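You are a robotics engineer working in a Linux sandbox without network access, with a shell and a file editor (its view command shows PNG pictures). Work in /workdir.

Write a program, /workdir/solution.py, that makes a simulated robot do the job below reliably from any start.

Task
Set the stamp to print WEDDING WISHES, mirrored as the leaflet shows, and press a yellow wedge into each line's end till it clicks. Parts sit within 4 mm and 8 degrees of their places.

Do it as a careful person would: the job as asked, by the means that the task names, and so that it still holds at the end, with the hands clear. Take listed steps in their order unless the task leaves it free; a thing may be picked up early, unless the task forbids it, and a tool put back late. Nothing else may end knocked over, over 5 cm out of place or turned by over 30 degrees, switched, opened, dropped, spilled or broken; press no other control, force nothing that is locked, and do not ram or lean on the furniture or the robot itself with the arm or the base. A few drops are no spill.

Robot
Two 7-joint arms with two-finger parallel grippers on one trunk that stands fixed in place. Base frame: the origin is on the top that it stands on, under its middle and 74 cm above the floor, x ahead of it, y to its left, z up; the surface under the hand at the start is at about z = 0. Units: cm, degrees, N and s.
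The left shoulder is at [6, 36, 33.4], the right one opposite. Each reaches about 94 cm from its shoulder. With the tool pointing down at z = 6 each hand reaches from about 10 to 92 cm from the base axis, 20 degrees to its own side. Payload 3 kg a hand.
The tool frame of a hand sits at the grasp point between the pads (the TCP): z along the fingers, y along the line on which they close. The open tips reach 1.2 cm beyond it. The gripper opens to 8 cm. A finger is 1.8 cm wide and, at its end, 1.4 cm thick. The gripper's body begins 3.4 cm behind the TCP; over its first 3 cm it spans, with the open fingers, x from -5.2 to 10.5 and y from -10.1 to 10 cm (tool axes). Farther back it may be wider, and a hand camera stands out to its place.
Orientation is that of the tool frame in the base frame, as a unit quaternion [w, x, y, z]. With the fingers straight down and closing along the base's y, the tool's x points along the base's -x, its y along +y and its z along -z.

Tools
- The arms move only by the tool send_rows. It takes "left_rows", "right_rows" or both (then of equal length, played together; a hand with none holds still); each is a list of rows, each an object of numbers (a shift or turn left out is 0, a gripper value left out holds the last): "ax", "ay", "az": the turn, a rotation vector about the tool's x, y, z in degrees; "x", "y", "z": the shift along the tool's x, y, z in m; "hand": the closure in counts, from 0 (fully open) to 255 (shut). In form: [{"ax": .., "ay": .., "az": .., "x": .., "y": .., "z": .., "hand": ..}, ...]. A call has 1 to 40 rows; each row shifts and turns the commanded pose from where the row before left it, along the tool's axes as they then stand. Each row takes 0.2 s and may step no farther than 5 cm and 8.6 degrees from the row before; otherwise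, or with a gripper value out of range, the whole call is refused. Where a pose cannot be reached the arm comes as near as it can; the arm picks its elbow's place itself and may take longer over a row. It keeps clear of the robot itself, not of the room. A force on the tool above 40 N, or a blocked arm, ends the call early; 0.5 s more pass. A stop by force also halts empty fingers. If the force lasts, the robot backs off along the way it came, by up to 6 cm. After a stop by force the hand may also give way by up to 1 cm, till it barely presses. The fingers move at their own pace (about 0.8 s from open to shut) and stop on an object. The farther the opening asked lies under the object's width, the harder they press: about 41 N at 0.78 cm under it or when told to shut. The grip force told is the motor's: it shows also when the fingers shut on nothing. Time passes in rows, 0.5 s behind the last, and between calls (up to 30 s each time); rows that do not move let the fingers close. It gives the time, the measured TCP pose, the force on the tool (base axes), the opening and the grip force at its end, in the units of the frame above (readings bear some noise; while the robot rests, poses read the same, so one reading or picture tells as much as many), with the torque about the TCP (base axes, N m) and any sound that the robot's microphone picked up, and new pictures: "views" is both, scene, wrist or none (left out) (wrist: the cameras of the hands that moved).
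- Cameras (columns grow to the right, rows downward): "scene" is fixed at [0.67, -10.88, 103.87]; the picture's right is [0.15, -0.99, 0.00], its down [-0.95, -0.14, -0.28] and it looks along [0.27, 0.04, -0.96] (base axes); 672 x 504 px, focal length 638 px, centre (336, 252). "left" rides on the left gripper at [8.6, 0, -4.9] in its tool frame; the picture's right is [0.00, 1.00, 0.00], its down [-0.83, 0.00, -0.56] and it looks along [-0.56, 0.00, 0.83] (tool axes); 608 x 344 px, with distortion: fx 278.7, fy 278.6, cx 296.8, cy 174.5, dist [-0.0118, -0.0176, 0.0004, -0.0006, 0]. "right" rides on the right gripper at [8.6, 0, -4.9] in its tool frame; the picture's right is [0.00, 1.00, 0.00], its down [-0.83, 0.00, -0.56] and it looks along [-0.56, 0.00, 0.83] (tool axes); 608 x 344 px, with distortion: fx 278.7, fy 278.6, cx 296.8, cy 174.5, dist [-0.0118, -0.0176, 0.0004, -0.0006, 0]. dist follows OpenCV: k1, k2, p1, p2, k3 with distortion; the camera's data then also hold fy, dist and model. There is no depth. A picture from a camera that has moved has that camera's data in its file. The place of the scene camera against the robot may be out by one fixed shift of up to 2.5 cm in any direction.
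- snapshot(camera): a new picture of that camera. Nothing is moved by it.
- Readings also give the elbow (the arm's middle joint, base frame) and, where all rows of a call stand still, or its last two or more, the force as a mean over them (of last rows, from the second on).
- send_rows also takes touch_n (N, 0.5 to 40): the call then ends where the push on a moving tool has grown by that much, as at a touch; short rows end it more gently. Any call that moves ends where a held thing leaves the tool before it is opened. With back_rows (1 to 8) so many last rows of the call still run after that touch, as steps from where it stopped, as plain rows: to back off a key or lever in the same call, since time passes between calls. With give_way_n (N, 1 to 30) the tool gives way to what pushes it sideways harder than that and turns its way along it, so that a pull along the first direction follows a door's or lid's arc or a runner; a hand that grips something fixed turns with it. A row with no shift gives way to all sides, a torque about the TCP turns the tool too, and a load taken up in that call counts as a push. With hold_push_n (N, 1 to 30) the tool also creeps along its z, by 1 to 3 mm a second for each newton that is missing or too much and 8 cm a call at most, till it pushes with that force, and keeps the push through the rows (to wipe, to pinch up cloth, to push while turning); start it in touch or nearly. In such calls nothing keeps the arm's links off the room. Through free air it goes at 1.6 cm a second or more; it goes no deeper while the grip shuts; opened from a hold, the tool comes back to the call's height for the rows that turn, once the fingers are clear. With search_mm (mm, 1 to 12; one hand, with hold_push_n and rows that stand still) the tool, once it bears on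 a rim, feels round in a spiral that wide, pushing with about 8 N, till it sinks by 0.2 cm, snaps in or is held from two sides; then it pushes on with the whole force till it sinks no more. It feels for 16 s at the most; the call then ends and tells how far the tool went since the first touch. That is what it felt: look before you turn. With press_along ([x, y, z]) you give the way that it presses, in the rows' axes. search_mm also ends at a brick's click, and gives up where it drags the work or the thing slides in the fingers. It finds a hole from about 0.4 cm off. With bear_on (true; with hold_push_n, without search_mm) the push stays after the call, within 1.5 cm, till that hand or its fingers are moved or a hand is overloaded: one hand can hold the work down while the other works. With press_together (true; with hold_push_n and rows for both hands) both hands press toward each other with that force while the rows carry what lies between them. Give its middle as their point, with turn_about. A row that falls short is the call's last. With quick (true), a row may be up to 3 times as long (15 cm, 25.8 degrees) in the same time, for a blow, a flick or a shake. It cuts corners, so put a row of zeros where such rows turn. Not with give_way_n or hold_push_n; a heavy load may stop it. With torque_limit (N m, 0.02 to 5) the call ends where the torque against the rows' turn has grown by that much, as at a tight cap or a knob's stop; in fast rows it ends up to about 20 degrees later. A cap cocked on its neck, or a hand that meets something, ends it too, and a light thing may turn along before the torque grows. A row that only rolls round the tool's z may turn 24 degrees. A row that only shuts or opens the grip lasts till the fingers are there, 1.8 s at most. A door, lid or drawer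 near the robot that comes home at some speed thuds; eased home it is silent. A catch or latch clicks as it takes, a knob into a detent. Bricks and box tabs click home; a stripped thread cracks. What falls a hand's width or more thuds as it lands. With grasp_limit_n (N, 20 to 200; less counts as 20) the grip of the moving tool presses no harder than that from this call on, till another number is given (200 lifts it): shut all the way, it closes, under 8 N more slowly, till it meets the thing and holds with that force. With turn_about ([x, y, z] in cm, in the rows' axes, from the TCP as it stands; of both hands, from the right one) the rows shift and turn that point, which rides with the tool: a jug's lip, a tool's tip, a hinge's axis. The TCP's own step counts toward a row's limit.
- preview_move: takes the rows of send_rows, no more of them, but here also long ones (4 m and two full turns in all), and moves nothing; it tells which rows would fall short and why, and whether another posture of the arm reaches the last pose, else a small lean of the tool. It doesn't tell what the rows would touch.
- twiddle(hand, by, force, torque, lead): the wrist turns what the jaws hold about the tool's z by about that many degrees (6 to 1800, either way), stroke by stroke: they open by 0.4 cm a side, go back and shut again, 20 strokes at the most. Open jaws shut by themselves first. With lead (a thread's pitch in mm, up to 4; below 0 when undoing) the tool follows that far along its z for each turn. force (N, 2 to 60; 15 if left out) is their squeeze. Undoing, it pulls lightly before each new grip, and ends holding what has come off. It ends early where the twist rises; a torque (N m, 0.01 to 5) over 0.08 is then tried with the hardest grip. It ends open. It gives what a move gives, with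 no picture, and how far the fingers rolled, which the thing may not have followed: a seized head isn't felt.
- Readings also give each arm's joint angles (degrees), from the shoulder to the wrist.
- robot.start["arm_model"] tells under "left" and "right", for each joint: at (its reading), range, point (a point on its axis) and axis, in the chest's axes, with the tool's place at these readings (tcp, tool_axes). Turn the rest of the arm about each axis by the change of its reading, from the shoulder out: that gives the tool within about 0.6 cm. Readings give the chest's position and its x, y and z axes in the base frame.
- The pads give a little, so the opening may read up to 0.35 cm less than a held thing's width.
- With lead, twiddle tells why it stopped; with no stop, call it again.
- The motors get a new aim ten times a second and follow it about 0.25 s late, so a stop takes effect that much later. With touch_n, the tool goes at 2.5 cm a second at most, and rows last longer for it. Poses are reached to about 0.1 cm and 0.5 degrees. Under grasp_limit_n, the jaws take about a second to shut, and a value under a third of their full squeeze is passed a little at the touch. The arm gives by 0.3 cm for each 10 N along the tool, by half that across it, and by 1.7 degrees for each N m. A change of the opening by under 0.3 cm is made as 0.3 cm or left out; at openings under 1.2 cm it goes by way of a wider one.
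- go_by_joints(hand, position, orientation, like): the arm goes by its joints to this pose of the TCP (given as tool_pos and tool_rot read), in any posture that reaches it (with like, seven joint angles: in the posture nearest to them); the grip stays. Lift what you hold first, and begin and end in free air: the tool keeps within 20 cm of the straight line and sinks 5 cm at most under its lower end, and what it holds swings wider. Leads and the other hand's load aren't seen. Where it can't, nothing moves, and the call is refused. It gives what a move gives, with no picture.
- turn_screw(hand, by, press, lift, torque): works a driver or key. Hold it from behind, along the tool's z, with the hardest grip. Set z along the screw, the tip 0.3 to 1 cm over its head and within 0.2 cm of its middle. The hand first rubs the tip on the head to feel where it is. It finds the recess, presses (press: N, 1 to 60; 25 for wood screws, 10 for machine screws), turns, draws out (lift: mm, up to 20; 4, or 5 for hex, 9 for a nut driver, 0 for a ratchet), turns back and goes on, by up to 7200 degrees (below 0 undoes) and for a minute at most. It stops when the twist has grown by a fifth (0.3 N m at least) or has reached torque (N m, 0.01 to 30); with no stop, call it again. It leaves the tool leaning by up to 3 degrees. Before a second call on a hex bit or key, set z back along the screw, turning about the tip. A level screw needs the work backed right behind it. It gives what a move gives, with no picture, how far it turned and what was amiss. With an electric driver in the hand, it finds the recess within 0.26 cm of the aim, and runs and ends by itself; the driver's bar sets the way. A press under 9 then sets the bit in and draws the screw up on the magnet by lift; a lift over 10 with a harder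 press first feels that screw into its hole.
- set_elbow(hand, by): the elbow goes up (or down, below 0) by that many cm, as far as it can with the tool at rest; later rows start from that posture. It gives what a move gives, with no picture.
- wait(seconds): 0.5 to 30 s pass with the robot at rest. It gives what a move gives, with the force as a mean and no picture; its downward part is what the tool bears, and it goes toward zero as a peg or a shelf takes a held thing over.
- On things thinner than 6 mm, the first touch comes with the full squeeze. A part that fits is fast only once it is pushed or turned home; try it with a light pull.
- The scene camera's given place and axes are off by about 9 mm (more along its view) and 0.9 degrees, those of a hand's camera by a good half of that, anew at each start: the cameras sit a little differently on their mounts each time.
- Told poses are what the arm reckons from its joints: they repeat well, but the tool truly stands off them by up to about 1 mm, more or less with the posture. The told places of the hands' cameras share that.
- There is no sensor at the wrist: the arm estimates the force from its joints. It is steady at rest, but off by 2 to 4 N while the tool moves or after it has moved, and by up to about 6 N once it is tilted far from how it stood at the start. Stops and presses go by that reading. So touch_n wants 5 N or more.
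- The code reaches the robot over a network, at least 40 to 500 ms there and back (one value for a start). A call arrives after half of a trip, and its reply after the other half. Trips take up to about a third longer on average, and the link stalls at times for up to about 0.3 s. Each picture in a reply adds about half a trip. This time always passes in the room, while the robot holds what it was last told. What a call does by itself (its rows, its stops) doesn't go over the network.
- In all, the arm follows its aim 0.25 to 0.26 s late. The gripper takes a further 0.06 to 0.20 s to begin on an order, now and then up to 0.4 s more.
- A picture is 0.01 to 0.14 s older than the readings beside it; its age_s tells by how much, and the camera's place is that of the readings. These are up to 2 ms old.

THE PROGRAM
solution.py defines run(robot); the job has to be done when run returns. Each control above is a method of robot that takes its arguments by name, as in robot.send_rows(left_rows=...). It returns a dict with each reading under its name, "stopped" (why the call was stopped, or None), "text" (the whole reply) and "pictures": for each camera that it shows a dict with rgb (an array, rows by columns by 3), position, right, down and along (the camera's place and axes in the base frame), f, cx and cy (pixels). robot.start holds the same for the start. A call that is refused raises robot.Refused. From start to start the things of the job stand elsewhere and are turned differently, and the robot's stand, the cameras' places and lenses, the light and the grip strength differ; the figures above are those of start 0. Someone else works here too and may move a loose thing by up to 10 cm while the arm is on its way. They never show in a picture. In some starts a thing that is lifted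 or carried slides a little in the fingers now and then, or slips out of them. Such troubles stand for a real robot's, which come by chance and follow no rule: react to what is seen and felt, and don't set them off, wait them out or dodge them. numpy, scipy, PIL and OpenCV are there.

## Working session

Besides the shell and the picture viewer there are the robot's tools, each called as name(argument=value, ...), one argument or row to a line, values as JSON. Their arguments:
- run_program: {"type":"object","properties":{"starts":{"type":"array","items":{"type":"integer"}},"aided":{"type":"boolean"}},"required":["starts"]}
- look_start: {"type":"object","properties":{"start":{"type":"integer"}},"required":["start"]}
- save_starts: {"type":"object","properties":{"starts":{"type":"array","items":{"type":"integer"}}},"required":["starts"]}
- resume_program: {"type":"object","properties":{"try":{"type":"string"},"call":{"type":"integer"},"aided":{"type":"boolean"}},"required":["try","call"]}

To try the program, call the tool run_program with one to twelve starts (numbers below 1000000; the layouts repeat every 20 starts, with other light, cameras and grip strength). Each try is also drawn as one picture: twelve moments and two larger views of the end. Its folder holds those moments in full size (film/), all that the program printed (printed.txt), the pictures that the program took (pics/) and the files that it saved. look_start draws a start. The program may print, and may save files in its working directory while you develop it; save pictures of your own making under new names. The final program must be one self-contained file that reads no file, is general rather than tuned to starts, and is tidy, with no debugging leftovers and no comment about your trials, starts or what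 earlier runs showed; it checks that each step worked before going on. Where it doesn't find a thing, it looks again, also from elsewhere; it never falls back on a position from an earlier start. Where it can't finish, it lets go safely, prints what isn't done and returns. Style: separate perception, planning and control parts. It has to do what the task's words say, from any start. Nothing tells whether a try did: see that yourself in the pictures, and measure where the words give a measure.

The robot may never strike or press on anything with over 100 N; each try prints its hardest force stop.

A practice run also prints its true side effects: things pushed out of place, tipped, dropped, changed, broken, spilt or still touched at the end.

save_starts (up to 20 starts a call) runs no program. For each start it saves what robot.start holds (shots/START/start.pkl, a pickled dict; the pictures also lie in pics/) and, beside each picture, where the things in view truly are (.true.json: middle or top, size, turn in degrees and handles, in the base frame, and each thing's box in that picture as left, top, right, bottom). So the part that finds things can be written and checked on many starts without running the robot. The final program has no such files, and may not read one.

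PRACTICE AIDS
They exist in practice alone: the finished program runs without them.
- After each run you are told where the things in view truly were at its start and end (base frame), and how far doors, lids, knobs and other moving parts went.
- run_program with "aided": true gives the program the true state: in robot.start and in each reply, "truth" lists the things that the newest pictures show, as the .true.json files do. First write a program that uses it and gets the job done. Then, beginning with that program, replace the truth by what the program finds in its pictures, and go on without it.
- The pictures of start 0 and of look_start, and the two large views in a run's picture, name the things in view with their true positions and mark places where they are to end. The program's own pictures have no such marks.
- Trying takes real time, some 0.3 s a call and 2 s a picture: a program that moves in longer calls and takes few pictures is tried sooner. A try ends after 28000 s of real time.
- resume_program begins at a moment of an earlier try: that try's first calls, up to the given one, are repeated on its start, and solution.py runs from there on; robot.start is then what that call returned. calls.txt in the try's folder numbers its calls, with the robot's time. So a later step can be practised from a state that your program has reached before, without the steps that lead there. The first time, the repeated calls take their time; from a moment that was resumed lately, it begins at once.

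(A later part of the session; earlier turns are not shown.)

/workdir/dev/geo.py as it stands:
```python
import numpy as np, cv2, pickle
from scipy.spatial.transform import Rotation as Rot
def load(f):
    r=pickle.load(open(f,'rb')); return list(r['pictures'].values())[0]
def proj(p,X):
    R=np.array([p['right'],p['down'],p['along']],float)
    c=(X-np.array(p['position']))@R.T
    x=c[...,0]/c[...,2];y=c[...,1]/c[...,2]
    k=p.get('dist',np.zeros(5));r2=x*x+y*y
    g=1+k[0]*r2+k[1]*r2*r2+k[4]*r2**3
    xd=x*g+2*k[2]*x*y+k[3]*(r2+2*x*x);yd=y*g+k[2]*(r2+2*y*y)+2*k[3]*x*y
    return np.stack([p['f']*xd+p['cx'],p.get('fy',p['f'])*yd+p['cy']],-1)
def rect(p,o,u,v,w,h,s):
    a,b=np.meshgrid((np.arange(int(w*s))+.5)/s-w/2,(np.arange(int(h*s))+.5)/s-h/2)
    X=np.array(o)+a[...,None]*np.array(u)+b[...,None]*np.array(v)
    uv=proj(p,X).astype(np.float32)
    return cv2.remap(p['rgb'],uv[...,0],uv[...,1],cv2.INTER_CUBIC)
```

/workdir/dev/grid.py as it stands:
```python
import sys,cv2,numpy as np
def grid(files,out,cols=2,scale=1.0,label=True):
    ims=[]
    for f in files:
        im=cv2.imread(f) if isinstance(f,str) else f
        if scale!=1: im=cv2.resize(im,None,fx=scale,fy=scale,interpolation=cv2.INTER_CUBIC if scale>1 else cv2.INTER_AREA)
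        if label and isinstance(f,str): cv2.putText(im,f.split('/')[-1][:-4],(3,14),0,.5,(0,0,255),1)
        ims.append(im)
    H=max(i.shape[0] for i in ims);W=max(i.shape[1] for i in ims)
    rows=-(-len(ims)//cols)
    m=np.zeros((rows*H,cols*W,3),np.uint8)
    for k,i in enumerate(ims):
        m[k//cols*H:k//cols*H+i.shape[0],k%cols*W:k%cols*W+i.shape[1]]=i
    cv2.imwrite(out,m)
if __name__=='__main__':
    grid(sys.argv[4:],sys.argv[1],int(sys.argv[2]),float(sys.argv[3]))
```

```bash
cd /workdir && cat dev/ba.py; python3 - <<'E'
import pickle,numpy as np
d=pickle.load(open('/workdir/runs/008_start4/log.pkl','rb'))
print([(k,h) for k,h,r in d['log']])
k,h,r=d['log'][5]
print({a:b for a,b in r['pictures'][h].items() if a!='rgb'}, r[h+'_tool_pos'], r[h+'_tool_rot'])
print(d['truth'][:2])
E
cat > dev/t6.py <<'E'
import pickle,numpy as np,cv2
ims=[]
for f,idx in (('runs/008_start4',None),):
    d=pickle.load(open(f+'/log.pkl','rb'))
    for k,h,r in d['log']:
        if k in('pre','held','after'): ims.append(r['pictures'][h]['rgb'])
import glob
for f in sorted(glob.glob('runs/005_start4/snap*.pkl'))[:3]:
    r=pickle.load(open(f,'rb'));ims.append(list(r['pictures'].values())[0]['rgb'])
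ims=ims[:8]
while len(ims)%2: ims.append(ims[0]*0)
cv2.imwrite('tmp/g.png',np.vstack([np.hstack(ims[i:i+2]) for i in range(0,len(ims),2)])[...,::-1])
E
python3 dev/t6.py
```

```text
import sys; sys.path.insert(0,'dev')
from geo import *
from grid import grid
from scipy.optimize import least_squares
from scipy.ndimage import map_coordinates, gaussian_filter
run=sys.argv[1]; ids=range(int(sys.argv[2]),int(sys.argv[3])+1)
S=[pickle.load(open(f'{run}/snap{i}.pkl','rb')) for i in ids]
P=[list(s['pictures'].values())[0] for s in S]
H=[t for t in S[0]['truth'] if t['name']=='type holder'][0]
G=[gaussian_filter(p['rgb'].astype(float),(0.6,0.6,0)) for p in P]
names='dx dy dz rx ry rz hx hy hz hyaw L1 L2 W pitch OL OW fs depth'.split()
x0=np.array([0,0,0,0,0,0,*H['centre'][:2],2.7,H['yaw'],14.3,12.4,2.3,4.2,17,8.8,1,1.2])
def cam(p,x):
    R=np.array([p['right'],p['down'],p['along']],float).T
    U,_,V=np.linalg.svd(R);R=U@V
    R2=R@Rot.from_rotvec(x[3:6],degrees=True).as_matrix()
    q=dict(p);q['position']=p['position']+R@x[:3];q['right'],q['down'],q['along']=R2.T
    q['f']=p['f']*x[16];q['fy']=p['fy']*x[16]
    return q
def edges(x):
    L1,L2,W,pi,OL,OW=x[10:16];E=[]
    for L,y in((L1,pi/2),(L2,-pi/2)):
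        for sg in(1,-1):
            t=np.linspace(-.46,.46,14)
            E+=[(a*L,y+sg*W/2,0,0,-sg,0) for a in t]
            E+=[(sg*L/2,y+a*W,0,-sg,0,0) for a in np.linspace(-.33,.33,4)]
    for sg in(1,-1):
        E+=[(a*OL,sg*OW/2,0,0,sg,1) for a in np.linspace(-.42,.42,14)]
        E+=[(sg*OL/2,a*OW,0,sg,0,1) for a in np.linspace(-.36,.36,8)]
    E=np.array(E);R=Rot.from_euler('z',x[9],degrees=True).as_matrix()
    X=E[:,:3]@R.T+x[6:9];N=np.c_[E[:,3:5],0*E[:,0]]@R.T
    return X,N,E[:,5]
def match(x,rng):
    X,N,K=edges(x);M=[]
    T=np.cross(N,[0,0,1.])
    for p,g in zip(P,G):
        q=cam(p,x);u=proj(q,X);t=proj(q,X+.01*T)-u;t/=np.linalg.norm(t,axis=1)[:,None]
        n=np.c_[-t[:,1],t[:,0]];n*=np.sign(((proj(q,X+.01*N)-u)*n).sum(1))[:,None]
        v=q['position']-X;v/=np.linalg.norm(v,axis=1)[:,None];face=(v*N).sum(1)
        s=np.arange(-rng,rng+.01,.25)
        pts=u[:,None]+s[None,:,None]*n[:,None]
        prof=np.mean([np.stack([map_coordinates(g[...,c],[pts[...,1]+k*t[:,1:2],pts[...,0]+k*t[:,0:1]],order=1) for c in range(3)],-1) for k in(-2,-1,0,1,2)],0)
        d=(prof[:,4:]-prof[:,:-4]);s=s[2:-2]
        sc=np.where(K[:,None]==0,-d.sum(-1)/1.7,np.linalg.norm(d,axis=-1))
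        j=sc.argmax(1).clip(1,len(s)-2);i=np.arange(len(j))
        a,b,c=sc[i,j-1],sc[i,j],sc[i,j+1]
        off=s[j]+.25*np.clip(.5*(a-c)/(a-2*b+c-1e-9),-1,1)
        ok=(b>10)&np.where(K==0,face>.12,face<-.03)&(u[:,0]>8)&(u[:,0]<600)&(u[:,1]>8)&(u[:,1]<336)&~((u[:,1]>250)&(abs(u[:,0]-297)>105))
        M.append((ok,u+off[:,None]*n,n))
    return M
def res(x,M,dv=None):
    X,N,K=edges(x)
    out=[]
    for i,(p,(ok,u,n)) in enumerate(zip(P,M)):
        y=x.copy()
        if dv is not None: y[:6]+=dv[i]
        out.append(((proj(cam(p,y),X)-u)*n).sum(1)[ok])
    return out
x=x0.copy()
for it,rng in enumerate([16,14,10,7,5,3,3,2,2]):
    M=match(x,rng)
    free=list(range(10))+(list(range(10,16)) if it>0 else [])+([16] if it>3 and len(sys.argv)>4 else [])
    def f(z):
        y=x.copy();y[free]=z;return np.concatenate(res(y,M))
    o=least_squares(f,x[free],loss='cauchy',f_scale=max(.4,rng/6));x[free]=o.x
    print(rng,np.median(abs(o.fun)).round(3),len(o.fun))
print({n:round(v,3) for n,v in zip(names,x)})
print([np.median(abs(r)).round(2) for r in res(x,M)])
# per view offsets
X,N,K=edges(x)
for i,(p,(ok,u,n)) in enumerate(zip(P,M)):
    def f(z):
        y=x.copy();y[6:10]+=z;X,_,_=edges(y)
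        return ((proj(cam(p,y),X)-u)*n).sum(1)[ok]
    o=least_squares(f,np.zeros(4),loss='cauchy',f_scale=.4);print(i,o.x.round(3),np.median(abs(o.fun)).round(3),ok.sum())
ims=[]
for p,(ok,u,n) in list(zip(P,M))[::3]:
    im=p['rgb'][...,::-1].copy()
    for a,k in zip(proj(cam(p,x),X),ok): cv2.circle(im,tuple(np.round(a).astype(int).tolist()),1,(0,255,0) if k else (0,0,255),-1)
    ims.append(im)
grid(ims,'tmp/a.png',2)
[('survey', 'right'), ('survey', 'right'), ('survey', 'right'), ('survey', 'right'), ('calib', 'right'), ('calib', 'right'), ('calib', 'right'), ('calib', 'right'), ('calib', 'right'), ('close', 'right'), ('close', 'right'), ('close', 'right'), ('close', 'right'), ('close', 'right'), ('close', 'right'), ('survey', 'left'), ('survey', 'left'), ('survey', 'left'), ('survey', 'left'), ('calib', 'left'), ('calib', 'left'), ('calib', 'left'), ('calib', 'left'), ('calib', 'left'), ('close', 'left'), ('close', 'left'), ('close', 'left'), ('close', 'left'), ('close', 'left'), ('close', 'left'), ('close', 'left'), ('close', 'left'), ('pre', 'left'), ('pre', 'left'), ('held', 'left'), ('held', 'left'), ('held', 'left'), ('held', 'left'), ('held', 'left'), ('after', 'left')]
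{'position': array([20.14, -3.95, 19.34]), 'right': array([ 0.3214,  0.9469, -0.0034]), 'down': array([ 0.8187, -0.2761,  0.5035]), 'along': array([ 0.4759, -0.1647, -0.864 ]), 'f': 278.7, 'cx': 296.8, 'cy': 174.5, 'fy': 278.6, 'dist': array([-0.0118, -0.0176,  0.0004, -0.0006,  0.    ]), 'model': 'radial', 'age_s': 0.113} [27.85, -6.62, 13.73] [-0.035, 0.162, 0.986, 0.004]
[{'name': 'type holder', 'centre': [29.1, -7.0, 1.4], 'size': [17.0, 8.8, 2.7], 'yaw': 34.0, 'tilt': 0, 'foot_top_z': [0.0, 2.7]}, {'name': 'letter w block', 'centre': [29.0, -39.5, 1.5], 'size': [1.8, 2.2, 2.2], 'yaw': -86.0, 'tilt': 0, 'foot_top_z': [0.4, 2.6]}]
```

View /workdir/tmp/g.png

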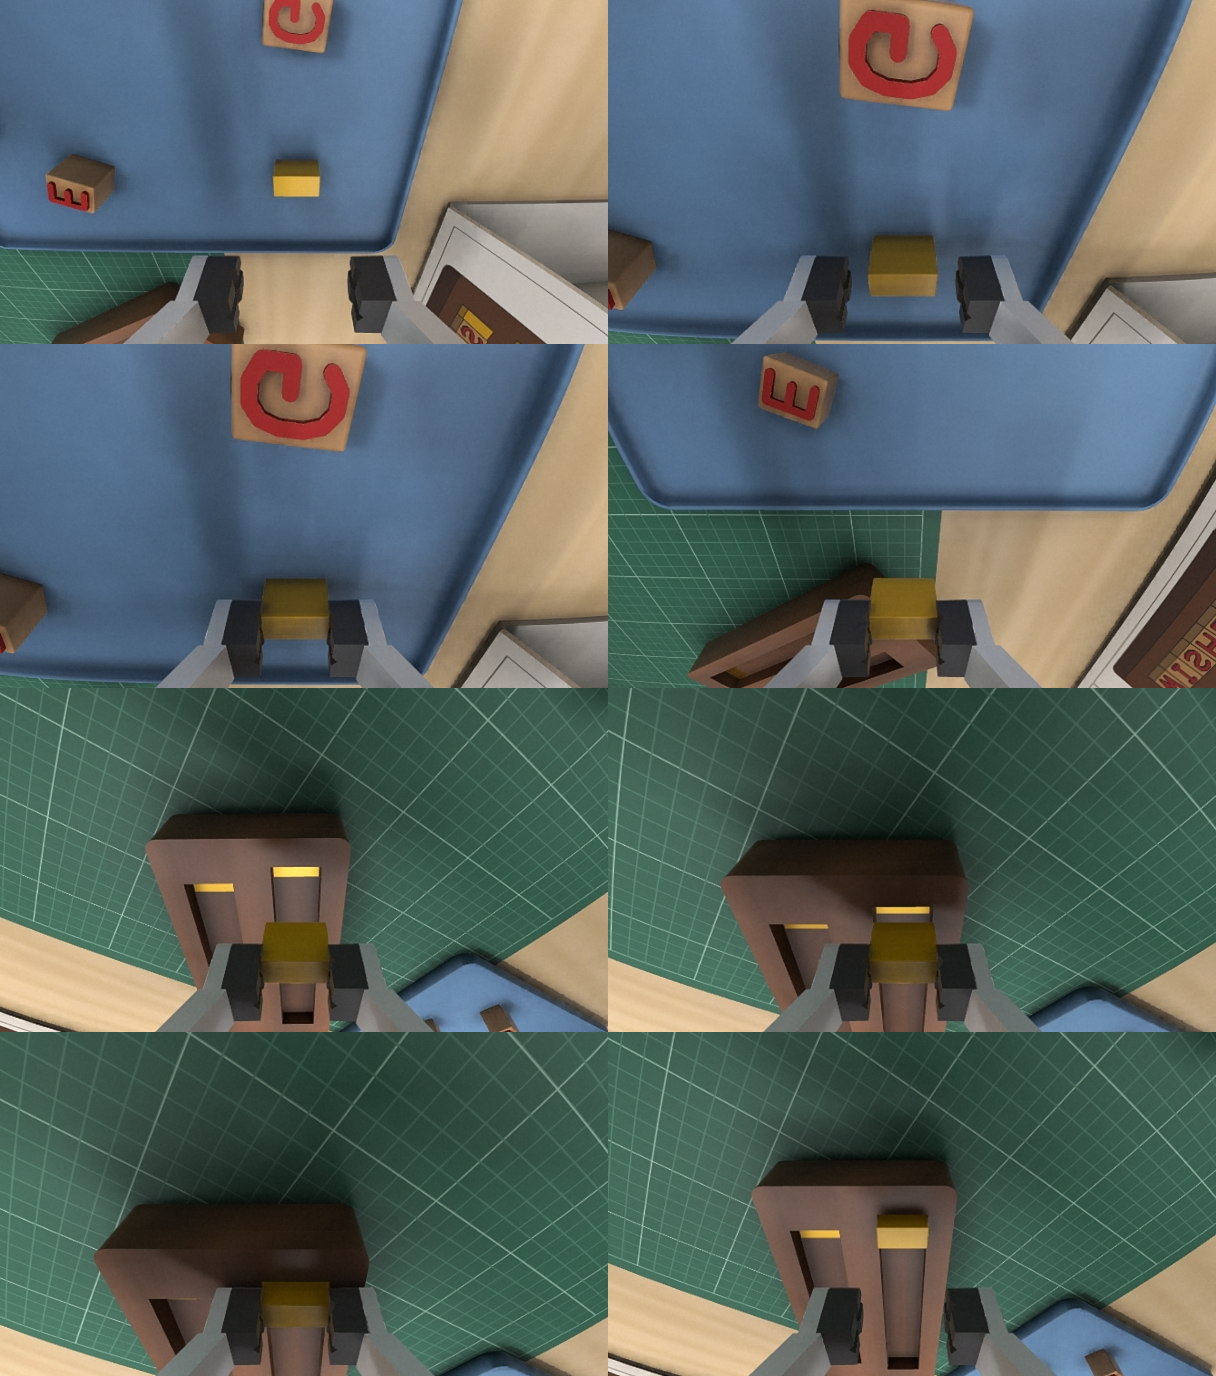

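```bash
mkdir -p /workdir/src && cd /workdir && cp solution.py dev/sol_shelf.py && cat > src/10_basics.py <<'E'
"""Sets the greeting stamp to WEDDING WISHES and locks both lines with their wedges.

Units are cm, degrees, N and s. A pose is a 4 x 4 matrix in the robot's base frame.
The file has four parts: geometry, perception, planning and control.
"""
import itertools
from dataclasses import dataclass, field

import cv2
import numpy as np
from scipy.optimize import least_squares
from scipy.spatial.transform import Rotation

# =====================================================================================
# Geometry: poses and the shapes of the things
# =====================================================================================

UP = np.array([0.0, 0.0, 1.0])
CORNER_SIGNS = np.array(list(itertools.product((-1.0, 1.0), repeat=3)))

# Holder frame: origin under its middle, x toward the lines' first letters, y toward the top line.
HOLDER_SIZE = np.array([17.03, 8.83, 2.7])
GROOVE_WIDTH = 2.28
GROOVE_FLOOR = 1.8
LINES = (("WEDDING", 2.055, 14.05), ("WISHES", -2.055, 12.25))  # word, groove's y and length

# Part frame: origin in its middle, x along the line, y toward the letter's top, z out of the type.
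WEDGE = "wedge"
BLOCK_SIZE = np.array([1.8, 2.2, 2.2])
WEDGE_SIZE = np.array([1.2, 2.2, 1.8])
RELIEF = 0.2  # the red type stands this far proud of the wood
TRAY_FLOOR = 0.4
TRAY_RIM = 1.2


def pose(position=(0, 0, 0), turn=(0, 0, 0)):
    """The pose with this position and this rotation vector."""
    result = np.eye(4)
    result[:3, :3] = cv2.Rodrigues(np.radians(np.asarray(turn, float)))[0]
    result[:3, 3] = position
    return result


def flat_pose(position, yaw):
    return pose(position, (0, 0, yaw))


def shifted(frame, shift):
    """The frame moved along the base's axes."""
    return pose(shift) @ frame


def inverse(frame):
    result = np.eye(4)
    result[:3, :3] = frame[:3, :3].T
    result[:3, 3] = -frame[:3, :3].T @ frame[:3, 3]
    return result


def transform(frame, points):
    return np.asarray(points, float) @ frame[:3, :3].T + frame[:3, 3]


def turn_of(frame):
    return Rotation.from_matrix(frame[:3, :3]).as_rotvec(degrees=True)


def yaw_of(frame):
    return np.degrees(np.arctan2(frame[1, 0], frame[0, 0]))


def lean_of(frame):
    """The angle between the frame's z and the vertical."""
    return np.degrees(np.arccos(np.clip(frame[2, 2], -1, 1)))


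def wrap(angle):
    return (angle + 180.0) % 360.0 - 180.0


def heading(angle):
    return np.array([np.cos(np.radians(angle)), np.sin(np.radians(angle)), 0.0])


def unit(vectors):
    return vectors / np.maximum(np.linalg.norm(vectors, axis=-1, keepdims=True), 1e-9)


def gap(a, b):
    """The level distance between two poses."""
    return float(np.linalg.norm(a[:2, 3] - b[:2, 3]))


def size_of(kind):
    return WEDGE_SIZE if kind == WEDGE else BLOCK_SIZE


def corners(frame, size):
    return transform(frame, CORNER_SIGNS * size / 2)


def box_distance(points, frame, size):
    """Distances of points from a box, below zero inside it."""
    beyond = np.abs(transform(inverse(frame), points)) - size / 2
    return np.linalg.norm(np.maximum(beyond, 0), axis=-1) + np.minimum(beyond.max(-1), 0)


def finger_corners(opening, side):
    """The corners of one finger in the tool frame, as two convex pieces."""
    sections = ((1.2, 0.9, 0.0, 1.4), (-0.9, 0.95, 0.0, 1.6), (-3.4, 1.1, 1.0, 2.8))
    rings = [[(x, side * (opening / 2 + y), z) for x in (-half, half) for y in (inner, outer)]
             for z, half, inner, outer in sections]
    return [np.array(rings[0] + rings[1]), np.array(rings[1] + rings[2])]


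@dataclass(eq=False)
class Part:
    """A letter block or a wedge. Its kind is None while no letter on it has been seen."""
    kind: str
    pose: np.ndarray
    score: float = 0.0
    top_known: bool = False  # whether the letter's top has been told from its foot

    @property
    def size(self):
        return size_of(self.kind)

    @property
    def upright(self):
        return self.kind is not None and lean_of(self.pose) < 8


E
cat > src/20_view.py <<'E'
# =====================================================================================
# Perception
# =====================================================================================

class Lens:
    """A hand camera's optics, and the correction of its told place on the hand."""

    def __init__(self, picture):
        self.focal = np.array([picture["f"], picture.get("fy", picture["f"])])
        self.centre = np.array([picture["cx"], picture["cy"]])
        self.dist = np.asarray(picture.get("dist", np.zeros(5)), float)
        self.correction = np.eye(4)
        rows, columns = picture["rgb"].shape[:2]
        pixels = np.stack(np.meshgrid(np.arange(columns), np.arange(rows)), -1).astype(float)
        matrix = np.array([[self.focal[0], 0, self.centre[0]],
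                           [0, self.focal[1], self.centre[1]], [0, 0, 1]])
        flat = cv2.undistortPoints(pixels.reshape(-1, 1, 2), matrix, self.dist)
        self.rays = np.dstack([flat.reshape(rows, columns, 2), np.ones((rows, columns))])

    def project(self, points):
        """Pixels of points in the camera's frame; those out of its field land far outside."""
        depth = np.maximum(points[..., 2], 0.3)
        x, y = points[..., 0] / depth, points[..., 1] / depth
        k1, k2, p1, p2, k3 = self.dist
        r2 = np.minimum(x * x + y * y, 2.0)
        radial = 1 + r2 * (k1 + r2 * (k2 + r2 * k3))
        x, y = (x * radial + 2 * p1 * x * y + p2 * (r2 + 2 * x * x),
                y * radial + p1 * (r2 + 2 * y * y) + 2 * p2 * x * y)
        return np.stack([x, y], -1) * self.focal + self.centre


def sample(image, pixels):
    """The image's values at pixels of any shape, zero outside it."""
    flat = np.clip(pixels, -1e4, 1e4).reshape(-1, 2).astype(np.float32)
    padded = np.pad(flat, ((0, -len(flat) % 256 + 256), (0, 0))).reshape(-1, 256, 2)
    values = cv2.remap(image, padded[..., 0], padded[..., 1], cv2.INTER_LINEAR)
    return values.reshape(-1, *image.shape[2:])[:len(flat)].reshape(
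        *pixels.shape[:-1], *image.shape[2:])


class View:
    """One picture of a hand camera, with the state of that hand."""

    def __init__(self, picture, lens, tool, opening):
        self.lens, self.tool, self.opening = lens, tool, opening
        self.rgb = cv2.GaussianBlur(picture["rgb"].astype(np.float32), (0, 0), 0.6)
        axes = np.array([picture["right"], picture["down"], picture["along"]], float).T
        self.told = pose(picture["position"], Rotation.from_matrix(axes).as_rotvec(degrees=True))
        self.held = None  # the corners of what the fingers hold, in the tool frame

    @property
    def camera(self):
        return self.told @ self.lens.correction

    @property
    def eye(self):
        return self.camera[:3, 3]

    @property
    def redness(self):
        red, green, _ = cv2.split(self.rgb)
        return (red - green) / (red + green + 20)

    @property
    def yellowness(self):
        red, green, blue = cv2.split(self.rgb)
        warm = np.minimum(red, green)
        return (warm - blue - np.abs(red - 1.2 * green)) / (warm + blue + 20)

    def project(self, points):
        return self.lens.project(transform(inverse(self.camera), points))

    def on_level(self, pixel, height):
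        """The point at this height that the pixel shows."""
        ray = self.camera[:3, :3] @ self.lens.rays[int(round(pixel[1])), int(round(pixel[0]))]
        return self.eye + ray * (height - self.eye[2]) / min(ray[2], -1e-3)

    def free_mask(self, solids=(), margin=3, with_held=True):
        """One where neither the hand, nor what it holds, nor the given convex solids show."""
        pieces = finger_corners(self.opening, 1) + finger_corners(self.opening, -1)
        if with_held and self.held is not None:
            pieces.append(self.held)
        hidden = np.zeros(self.rgb.shape[:2], np.uint8)
        for solid in [transform(self.tool, piece) for piece in pieces] + list(solids):
            if transform(inverse(self.camera), solid)[:, 2].min() > 0.5:
                outline = np.clip(self.project(solid), -3000, 3000).round().astype(np.int32)
                cv2.fillConvexPoly(hidden, cv2.convexHull(outline), 1)
        hidden[[0, -1]] = hidden[:, [0, -1]] = 1
        hidden = cv2.dilate(hidden, np.ones((2 * margin + 1, 2 * margin + 1), np.uint8))
        return 1 - hidden.astype(np.float32)


class Plan:
    """A level grid on which pictures are laid out as if seen from straight above."""

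    def __init__(self, low, high, height, scale):
        self.low, self.scale = np.asarray(low, float), scale
        x, y = np.meshgrid(np.arange(low[0], high[0], 1 / scale),
                           np.arange(low[1], high[1], 1 / scale))
        self.points = np.dstack([x, y, np.full(x.shape, float(height))])

    def draw(self, view, image):
        """The image on the grid, and where the view has a free sight of the grid."""
        pixels = view.project(self.points)
        return sample(image, pixels), sample(view.free_mask(), pixels) > 0.99

    def blend(self, views, feature):
        """The mean of a feature over all views, and where any of them sees the grid."""
        drawn = [self.draw(view, feature(view)) for view in views]
        count = sum(seen.astype(np.float32) for _, seen in drawn)
        return sum(image * seen for image, seen in drawn) / np.maximum(count, 1), count > 0


E
cat > src/30_holder.py <<'E'
# ---- The holder, by its edges ----

@dataclass
class Edges:
    """Sample points on a thing's edges in its own frame, each with the edge's direction and
    the direction across it in which the brightness falls (if polar) or merely changes."""
    points: np.ndarray
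    along: np.ndarray
    across: np.ndarray
    polar: np.ndarray

    def __getitem__(self, chosen):
        return Edges(self.points[chosen], self.along[chosen], self.across[chosen],
                     self.polar[chosen])


def match_edges(view, frame, edges, free, reach):
    """Looks across each edge for its best place within so many pixels. Gives the edges' points,
    the pixels found, the normals in the picture, and the share of edges that were found."""
    def pixels(points):
        return view.project(transform(frame, points))

    at = pixels(edges.points)
    tangent = unit(pixels(edges.points + 0.01 * edges.along) - at)
    normal = np.c_[-tangent[:, 1], tangent[:, 0]]
    normal *= np.sign(((pixels(edges.points + 0.01 * edges.across) - at) * normal).sum(1))[:, None]
    steps = np.arange(-reach - 1, reach + 1.01, 0.5)
    track = at[:, None] + steps[:, None] * normal[:, None]
    profile = np.log(np.mean([sample(view.rgb, track + k * tangent[:, None])
                              for k in (-2, -1, 0, 1, 2)], 0) + 25)
    linear = np.exp(profile)
    change = (linear[:, 4:] - linear[:, :-4]) / linear.mean((1, 2), keepdims=True)
    strength = np.where(edges.polar[:, None], -change.sum(-1) / 1.7, np.linalg.norm(change, axis=-1))
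    strength *= sample(free, track[:, 2:-2]) > 0.99
    best, rows = strength.argmax(1), np.arange(len(at))
    inner = best.clip(1, strength.shape[1] - 2)
    before, peak, after = (strength[rows, inner + k] for k in (-1, 0, 1))
    offset = steps[inner + 2] + 0.25 * (before - after) / np.minimum(before - 2 * peak + after, -1e-6)
    visible = sample(free, at) > 0.99
    found = visible & (best == inner) & (peak > 0.06) & (before != 0) & (after != 0)
    matched = (at + offset[:, None] * normal)[found]
    return edges.points[found], matched, normal[found], int(visible.sum())


def holder_edges(holder, eye):
    """The edges of the holder's top that show sharply from this eye point."""
    rows = []
    rims = [(0.0, HOLDER_SIZE[:2], 1.1, 1)]
    rims += [(y, np.array([length, GROOVE_WIDTH]), 0.3, -1) for _, y, length in LINES]
    for y, size, corner, outward in rims:
        for axis, side in itertools.product((0, 1), (-1, 1)):
            span = size[1 - axis] / 2 - corner
            normal, along = side * np.eye(3)[axis], np.eye(3)[1 - axis]
            for t in np.linspace(-span, span, int(span * 3) + 3):
                point = np.array([0, y, HOLDER_SIZE[2]]) + normal * size[axis] / 2 + along * t
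                rows.append((*point, *along, *(normal * outward), outward))
    rows = np.array(rows)
    points, across, outer = rows[:, :3], rows[:, 6:9], rows[:, 9] > 0
    facing = (unit(transform(inverse(holder), eye) - points) * across).sum(1)
    wall_shows = facing > 0.12
    points = points - (outer & wall_shows)[:, None] * BEVEL
    return Edges(points, rows[:, 3:6], across, wall_shows)[wall_shows | outer & (facing < -0.03)]


def match_holder(view, holder, contents, reach):
    solids = [corners(holder @ part.pose, part.size + 0.1) for part in contents]
    return match_edges(view, holder, holder_edges(holder, view.eye), view.free_mask(solids), reach)


def edge_errors(view, camera, frame, match):
    points, pixels, normals, _ = match
    seen = view.lens.project(transform(inverse(camera) @ frame, points))
    return ((seen - pixels) * normals).sum(1)


def fit_holder(views, guess, contents=(), reaches=(12, 8, 5, 3, 2.5), slack=0.03):
    """Fits the holder's pose to its edges. Gives the pose and the share of edges that agree.
    The holder lies flat; slack is how far from that the errors of the cameras may put it."""
    def moved(x):
        return guess @ pose(x[:3], x[3:])

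    x = np.zeros(6)
    spread = np.array([3.0, 3.0, slack, 3 * slack, 3 * slack, 20.0])
    for reach in reaches:
        matches = [match_holder(view, moved(x), contents, reach) for view in views]
        if sum(len(match[0]) for match in matches) < 20:
            return guess, 0.0
        scale = max(0.4, reach / 5)

        def errors(x):
            edges = np.concatenate([edge_errors(view, view.camera, moved(x), match)
                                    for view, match in zip(views, matches)])
            return np.r_[soften(edges / scale), x / spread]

        x = gauss_newton(errors, x, np.full(6, 0.01))
    agreeing = sum(np.sum(np.abs(edge_errors(view, view.camera, moved(x), match)) < 0.9)
                   for view, match in zip(views, matches))
    return moved(x), agreeing / sum(match[3] for match in matches)


def soften(errors):
    """Shrinks large errors, so that their squares add up to a Cauchy loss."""
    return np.sign(errors) * np.sqrt(np.log1p(errors ** 2))


def gauss_newton(errors, x, steps, rounds=8):
    """Minimises the sum of squared errors, with derivatives taken over the given steps."""
    now = errors(x)
    for _ in range(rounds):
        slopes = np.array([(errors(x + step) - now) / step.sum() for step in np.diag(steps)]).T
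        change = -np.linalg.lstsq(slopes, now, rcond=None)[0]
        for share in (1.0, 0.4, 0.1):
            then = errors(x + share * change)
            if then @ then < now @ now:
                break
        else:
            return x
        x, now = x + share * change, then
        if np.all(np.abs(share * change) < 0.15 * steps):
            break
    return x


def pinkness(view):
    """High on the holder's red-brown wood, low on the table, the mat and the trays."""
    red, green, blue = cv2.split(view.rgb)
    tint = (red - green) / (red + green + 20) - 0.6 * (green - blue) / (green + blue + 20)
    return np.clip(tint, -0.03, 0.12)


def find_holder(views, leaflet, contents=()):
    """Searches the views for the holder. Gives its pose, or None."""
    plan = Plan((2, -45), (62, 45), HOLDER_SIZE[2], 2)
    image, seen = plan.blend(views, pinkness)
    image[~seen] = 0.02
    offsets = Plan((-12, -12), (12.1, 12.1), 0, 2).points
    scores, yaws = [], np.arange(0, 180, 4)
    for yaw in yaws:
        depth = box_distance(offsets, flat_pose((0, 0, 0), yaw), HOLDER_SIZE * [1, 1, 9])
        inside, around = depth < 0, (depth > 0.3) & (depth < 2.2)
        kernel = inside / inside.sum() - around / around.sum()
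        scores.append(cv2.filter2D(image, -1, kernel, borderType=cv2.BORDER_REPLICATE))
    scores = np.array(scores) * (leaflet.distance(plan.points * [1, 1, 0]) > 3.5)
    k, row, column = np.unravel_index(scores.argmax(), scores.shape)
    if scores.max() < 0.03:
        return None
    place = plan.points[row, column] * [1, 1, 0]
    showing = [view for view in views if sample(view.free_mask(), view.project(place[None]))[0] > 0]
    showing = sorted(showing, key=lambda view: np.linalg.norm(view.eye - place))[:1]
    fits = [fit_holder(showing, flat_pose(place, yaws[k] + flip), contents, (7, 5, 3, 2.5), 0.5)
            for flip in (0, 180)] if showing else []
    holder, share = max(fits, key=lambda fit: fit[1], default=(None, 0))
    return flat_pose(holder[:3, 3] * [1, 1, 0], yaw_of(holder)) if share > 0.45 else None


def calibrate(views, holder):
    """Corrects the place of one hand's camera from its views of the holder.
    Gives the holder's pose and the share of edges that agree in the worst view."""
    lens, matches = views[0].lens, []
    for view in views:
        fits = [fit_holder([view], holder @ pose(start), (), (14, 10, 7, 4, 3, 2.5), 1.0)
                for start in ((0, 0, 0), (0, 0.8, 0), (0, -0.8, 0), (0, 0, 0.8), (0, 0, -0.8))]
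        matches.append(match_holder(view, max(fits, key=lambda fit: fit[1])[0], (), 2.5))

    def errors(x):
        frame, correction = holder @ pose(x[6:9], (0, 0, x[9])), pose(x[:3], x[3:6])
        return [edge_errors(view, view.told @ correction, frame, match)
                for view, match in zip(views, matches)]

    x = np.zeros(10)
    for scale in (10.0, 2.0, 0.7):
        x = least_squares(lambda x: np.r_[np.concatenate(errors(x)), x[:6] * scale], x,
                          loss="cauchy", f_scale=scale).x
    lens.correction = pose(x[:3], x[3:6])
    shares = [np.sum(np.abs(e) < 2.5) / max(match[3], 1) for e, match in zip(errors(x), matches)]
    return holder @ pose(x[6:9], (0, 0, x[9])), min(shares)


# ---- The leaflet, which the hands have to keep clear of ----

@dataclass
class Leaflet:
    """Its frame lies in the middle of its foot, with x pointing away from the robot."""
    frame: np.ndarray
    width: float
    HEIGHT = 26.5
    LEAN = 26.8

    def distance(self, points):
        """Distances from the leaflet and the space under it."""
        x, y, z = np.moveaxis(transform(inverse(self.frame), points), -1, 0)
        front = z * np.sin(np.radians(self.LEAN)) - x * np.cos(np.radians(self.LEAN))
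        return np.maximum(np.maximum(front, np.abs(y) - self.width / 2), z - self.HEIGHT)


def whiteness(view):
    red, green, blue = cv2.split(view.rgb)
    grey = np.abs(red - blue) + np.abs(green - blue) < 0.3 * (green + 20)
    return (grey & (green > 0.75 * np.percentile(green, 70))).astype(np.float32)


def find_leaflet(views):
    """Finds the white foot of the leaflet. Gives None where no long straight foot shows."""
    plan = Plan((36, -60), (64, 60), 0.2, 4)
    feet = []
    for view in views:
        white, seen = plan.draw(view, whiteness(view))
        white = cv2.erode(((white > 0.5) & seen).astype(np.uint8), np.ones((5, 2), np.uint8))
        rows = np.flatnonzero(white.any(1))
        feet.append(plan.points[rows, white[rows].argmax(1), :2])
    feet = np.vstack(feet)
    best = feet[:0]
    for yaw, offset in itertools.product(np.arange(-20, 21), np.arange(30, 66, 0.5)):
        near = feet[np.abs(feet @ heading(yaw)[:2] - offset) < 0.7]
        best = near if len(near) > len(best) else best
    if len(np.unique(best[:, 1])) < 15 * plan.scale:
        return None
    slope, x_at_zero = np.polyfit(best[:, 1], best[:, 0], 1)
    low, high = np.percentile(best[:, 1], (0.5, 99.5))
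    middle = (low + high) / 2
    frame = flat_pose((x_at_zero + slope * middle - 0.3, middle, 0), -np.degrees(np.arctan(slope)))
    return Leaflet(frame, high - low + 1.5)


E
cat > dev/build.sh <<'E'
#!/bin/bash
cd /workdir && cat src/[0-9]*.py > solution.py && python3 -c "import ast;ast.parse(open('/workdir/solution.py').read())" && wc -l solution.py
E
chmod +x dev/build.sh
cat > dev/off.py <<'E'
import sys,glob,pickle,time
import numpy as np,cv2
G={'__name__':'sol'}
import types
S=types.ModuleType('sol');sys.modules['sol']=S
for f in sorted(glob.glob('/workdir/src/[0-9]*.py')): exec(compile(open(f).read(),f,'exec'),S.__dict__)
if not hasattr(S,'BEVEL'): S.BEVEL=np.zeros(3)
globals().update({k:v for k,v in S.__dict__.items() if not k.startswith('__')})
def toolpose(r,h):
    q=r[h+'_tool_rot'];return pose(r[h+'_tool_pos'],Rotation.from_quat([*q[1:],q[0]]).as_rotvec(degrees=True))
def load(run):
    d=pickle.load(open(f'/workdir/runs/{run}/log.pkl','rb'));lens={};out=[]
    for k,h,r in d['log']:
        p=r['pictures'][h]
        if h not in lens: lens[h]=Lens(p)
        v=View(p,lens[h],toolpose(r,h),r[h+'_opening']);v.kind=k;v.hand=h;v.raw=p['rgb'];out.append(v)
    return out,d['truth']
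RUNS=['008_start4']+[f'009_start{s}' for s in (5,7,15,17,22,26,28,34,43)]
def tholder(T):
    H=[t for t in T if t['name']=='type holder'][0];return flat_pose([*H['centre'][:2],0],H['yaw'])
def tile(ims,f,cols,scale=1):
    ims=[np.clip(i,0,255).astype(np.uint8) for i in ims]
    ims=[np.dstack([i]*3) if i.ndim==2 else i for i in ims]
    while len(ims)%cols: ims.append(ims[0]*0)
    im=np.vstack([np.hstack(ims[i:i+cols]) for i in range(0,len(ims),cols)])
    if scale!=1: im=cv2.resize(im,None,fx=scale,fy=scale,interpolation=cv2.INTER_AREA if scale<1 else cv2.INTER_CUBIC)
    cv2.imwrite(f,im[...,::-1])
E
cat > dev/t7.py <<'E'
from off import *
cal={}
for run in RUNS:
    V,T=load(run);sv=[v for v in V if v.kind=='survey'];t=time.time()
    lf=find_leaflet(sv)
    print(run,'leaflet',None if lf is None else (lf.frame[:2,3].round(1),round(yaw_of(lf.frame),1),round(lf.width,1)),round(time.time()-t,1))
    if lf is None: lf=Leaflet(flat_pose((50,0,0),0),60)
    H=find_holder(sv,lf);H0=tholder(T)
    print('  coarse',None if H is None else ((inverse(H0)@H)[:3,3].round(2),round(yaw_of(inverse(H0)@H),1)),round(time.time()-t,1))
    if H is None: H=H0
    for h in('left','right'):
        cv=[v for v in V if v.kind=='calib' and v.hand==h]
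        H2,sh=calibrate(cv,H);c=cv[0].lens.correction;cal[run,h]=c
        print('  ',h,(inverse(H0)@H2)[:3,3].round(2),round(yaw_of(inverse(H0)@H2),1),round(sh,2),c[:3,3].round(2),turn_of(c).round(2),round(time.time()-t,1))
        fs=[fit_holder([v],H2) for v in cv]
        print('     ',[(tuple((inverse(H2)@f)[:2,3].round(2).tolist()),round(float(s),2)) for f,s in fs])
pickle.dump(cal,open('/workdir/tmp/cal.pkl','wb'))
E
cd dev && python3 t7.py
```

```text
008_start4 leaflet (array([35.9,  1. ]), np.float64(-0.1), np.float64(107.1)) 0.1
  coarse (array([-0.16, -0.41,  0.  ]), np.float64(-0.9)) 0.2
   left [-0.06 -0.14  0.02] -0.7 0.99 [0.08 0.55 0.41] [-0.04 -0.02  0.16] 0.9
      [((0.0, 0.0), 0.99), ((0.01, -0.01), 0.97), ((0.0, 0.01), 0.97), ((-0.01, -0.0), 1.0), ((0.0, 0.01), 0.99)]
   right [-0.04 -0.11  0.04] 0.5 0.99 [ 0.04  0.42 -0.75] [ 0.81  0.55 -1.3 ] 1.6
      [((0.01, -0.02), 0.99), ((0.02, 0.02), 0.99), ((0.01, -0.01), 0.99), ((-0.01, 0.02), 0.99), ((-0.0, -0.01), 1.0)]
009_start5 leaflet (array([35.8, 11.1]), np.float64(0.0), np.float64(98.1)) 0.1
  coarse None 0.1
   left [-0.09  0.03 -0.02] -0.0 0.94 [-0.59  0.76  0.38] [-0.46 -0.08 -0.06] 0.8
      [((-0.0, -0.0), 0.89), ((0.02, 0.0), 1.0), ((-0.0, 0.0), 0.97), ((0.0, -0.0), 0.99), ((0.0, 0.01), 1.0)]
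   right [-0.08 -0.04  0.2 ] 0.2 0.94 [-0.1  -0.04  0.03] [-0.13  0.13  0.31] 1.6
      [((0.0, -0.01), 0.95), ((0.01, 0.01), 0.97), ((-0.0, -0.0), 0.99), ((-0.0, 0.01), 0.99), ((0.01, -0.01), 0.93)]
009_start7 leaflet (array([52.4,  3. ]), np.float64(3.5), np.float64(42.0)) 0.1
  coarse (array([ 0.19, -0.49,  0.  ]), np.float64(-0.5)) 0.2
   left [ 0.06  0.05 -0.02] 0.1 0.95 [ 0.34 -0.18 -0.48] [-0.21 -0.16 -0.19] 0.9
      [((0.01, 0.01), 0.93), ((0.01, -0.0), 0.99), ((0.0, 0.01), 0.99), ((-0.03, 0.0), 0.99), ((-0.01, 0.01), 0.99)]
   right [ 0.05 -0.07  0.15] -0.6 0.93 [ 0.54 -0.02 -0.17] [ 0.12 -0.41 -0.13] 1.7
      [((0.0, -0.0), 0.97), ((0.0, 0.0), 0.97), ((0.02, -0.0), 1.0), ((-0.0, 0.01), 1.0), ((-0.0, -0.0), 0.92)]
009_start15 leaflet (array([36.,  6.]), np.float64(0.0), np.float64(107.6)) 0.1
  coarse (array([-1.65,  0.71,  0.  ]), np.float64(-0.1)) 0.2
   left [-2.35  0.17 -0.01] -1.0 0.65 [0.24 0.12 0.23] [-0.47 -0.82  0.65] 1.0
      [((0.1, -0.0), 0.63), ((0.16, -0.0), 0.67), ((0.01, 0.0), 0.67), ((-0.48, 0.0), 0.66), ((-0.02, -0.0), 0.72)]
   right [-0.19  0.16  0.59] 1.0 0.52 [-0.87  0.35 -0.81] [ 0.    0.52 -0.92] 1.9
      [((0.32, -0.01), 0.98), ((0.08, 0.01), 0.99), ((0.01, 0.01), 0.99), ((0.02, -0.02), 0.99), ((-0.01, 0.01), 0.99)]
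009_start17 leaflet (array([35.9,  3.7]), np.float64(-0.2), np.float64(112.9)) 0.1
  coarse (array([-0.07, -0.04,  0.  ]), np.float64(0.9)) 0.2
   left [0.09 0.08 0.  ] 0.0 0.88 [ 0.44 -0.3  -0.31] [ 0.2  -0.34 -0.48] 0.9
      [((-0.0, 0.0), 0.97), ((0.01, -0.0), 1.0), ((-0.0, 0.01), 0.99), ((0.02, -0.02), 1.0), ((-0.01, 0.02), 0.94)]
   right [0.09 0.12 0.  ] 0.3 0.98 [-0.14 -0.25  0.47] [ 0.01 -0.02  0.63] 1.7
      [((0.0, -0.0), 0.97), ((0.01, 0.0), 1.0), ((0.0, -0.0), 0.96), ((-0.01, -0.0), 0.94), ((0.01, 0.0), 1.0)]
009_start22 leaflet (array([35.9, 10.7]), np.float64(-0.1), np.float64(98.4)) 0.0
  coarse (array([0.01, 0.27, 0.  ]), np.float64(-0.4)) 0.1
   left [ 0.03  0.12 -0.  ] -0.1 0.99 [-0.15 -0.47 -0.21] [-0.64  0.1  -0.28] 0.8
      [((-0.0, 0.0), 1.0), ((0.01, 0.01), 0.99), ((-0.0, -0.0), 1.0), ((-0.02, -0.0), 0.94), ((0.0, -0.0), 0.98)]
   right [-0.06  0.21  0.12] -0.5 0.91 [ 0.12 -0.56 -0.23] [ 0.2  -0.16 -0.11] 1.6
      [((-0.0, 0.01), 1.0), ((0.01, -0.03), 0.97), ((-0.04, 0.01), 1.0), ((-0.03, -0.02), 0.94), ((0.01, 0.01), 0.96)]
009_start26 leaflet (array([35.8,  9. ]), np.float64(0.2), np.float64(98.5)) 0.1
  coarse None 0.1
   left [-0.09 -0.03  0.05] -0.2 0.98 [ 0.01  0.44 -0.89] [-0.47 -0.36  0.01] 0.8
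      [((-0.0, 0.0), 0.98), ((0.01, -0.0), 1.0), ((0.0, 0.01), 0.99), ((0.03, 0.01), 1.0), ((-0.01, 0.0), 0.99)]
   right [-0.07 -0.09  0.16] -0.2 1.0 [0.17 0.55 0.84] [-0.3  -0.24  0.12] 1.5
      [((-0.0, -0.01), 1.0), ((0.0, 0.01), 1.0), ((-0.03, -0.0), 1.0), ((0.0, 0.02), 0.98), ((0.0, -0.01), 0.99)]
009_start28 leaflet (array([35.8,  0.7]), np.float64(-0.1), np.float64(105.8)) 0.1
  coarse (array([-4.91, -0.33,  0.  ]), np.float64(-0.1)) 0.2
   left [-4.65  0.01 -0.33] 0.1 0.54 [ 0.43 -0.22 -0.22] [-0.98  0.04 -0.25] 1.0
      [((-0.01, -0.01), 0.54), ((-0.01, 0.02), 0.55), ((0.38, -0.0), 0.7), ((0.05, 0.01), 0.57), ((0.19, 0.0), 0.55)]
   right [-5.17  0.4   0.29] -3.9 0.51 [1.28 0.37 0.13] [ 0.15 -2.24  2.91] 1.9
      [((0.1, -0.03), 0.47), ((0.23, 0.0), 0.62), ((0.07, 0.0), 0.52), ((-0.11, 0.01), 0.55), ((0.79, -0.0), 0.61)]
009_start34 leaflet (array([35.9, 11. ]), np.float64(-0.1), np.float64(98.4)) 0.1
  coarse (array([-0.76,  0.21,  0.  ]), np.float64(-0.4)) 0.2
   left [-0.05  0.05 -0.06] -0.2 0.99 [-0.23  0.14 -0.46] [-0.42 -0.12 -0.38] 0.8
      [((-0.0, -0.01), 0.98), ((-0.0, 0.02), 0.99), ((0.01, -0.01), 0.99), ((-0.0, 0.01), 0.99), ((0.01, 0.0), 1.0)]
   right [-0.15 -0.02  0.18] 0.4 0.99 [ 0.09  0.29 -0.52] [-0.15  0.58 -0.7 ] 1.5
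      [((-0.0, -0.0), 0.98), ((0.0, 0.01), 0.99), ((-0.0, -0.0), 0.99), ((0.06, 0.01), 0.99), ((0.01, -0.01), 0.99)]
009_start43 leaflet (array([35.9, 10.4]), np.float64(0.0), np.float64(95.4)) 0.1
  coarse None 0.2
   left [ 0.01  0.13 -0.09] 0.5 0.99 [ 0.38 -0.06  0.47] [-0.36  0.46 -0.28] 0.8
      [((-0.0, 0.0), 1.0), ((-0.0, 0.02), 1.0), ((-0.02, -0.02), 1.0), ((0.0, -0.0), 0.95), ((0.01, 0.0), 0.97)]
   right [-0.1 -0.   0.1] 0.1 0.91 [-0.01  0.14  0.95] [-0.35 -0.36  0.04] 1.5
      [((0.0, -0.0), 1.0), ((-0.0, 0.01), 1.0), ((-0.0, -0.0), 0.99), ((0.01, -0.0), 0.99), ((-0.01, -0.0), 0.91)]
```

```bash
cd /workdir/dev && cat > t8.py <<'E'
from off import *
ims=[]
for run in RUNS[:10]:
    V,T=load(run);sv=[v for v in V if v.kind=='survey']
    for i in (3,7):
        v=sv[i];ims.append(v.raw)
tile(ims,'/workdir/tmp/g.png',4,0.55)
E
python3 t8.py
```

```text
(no output)
```

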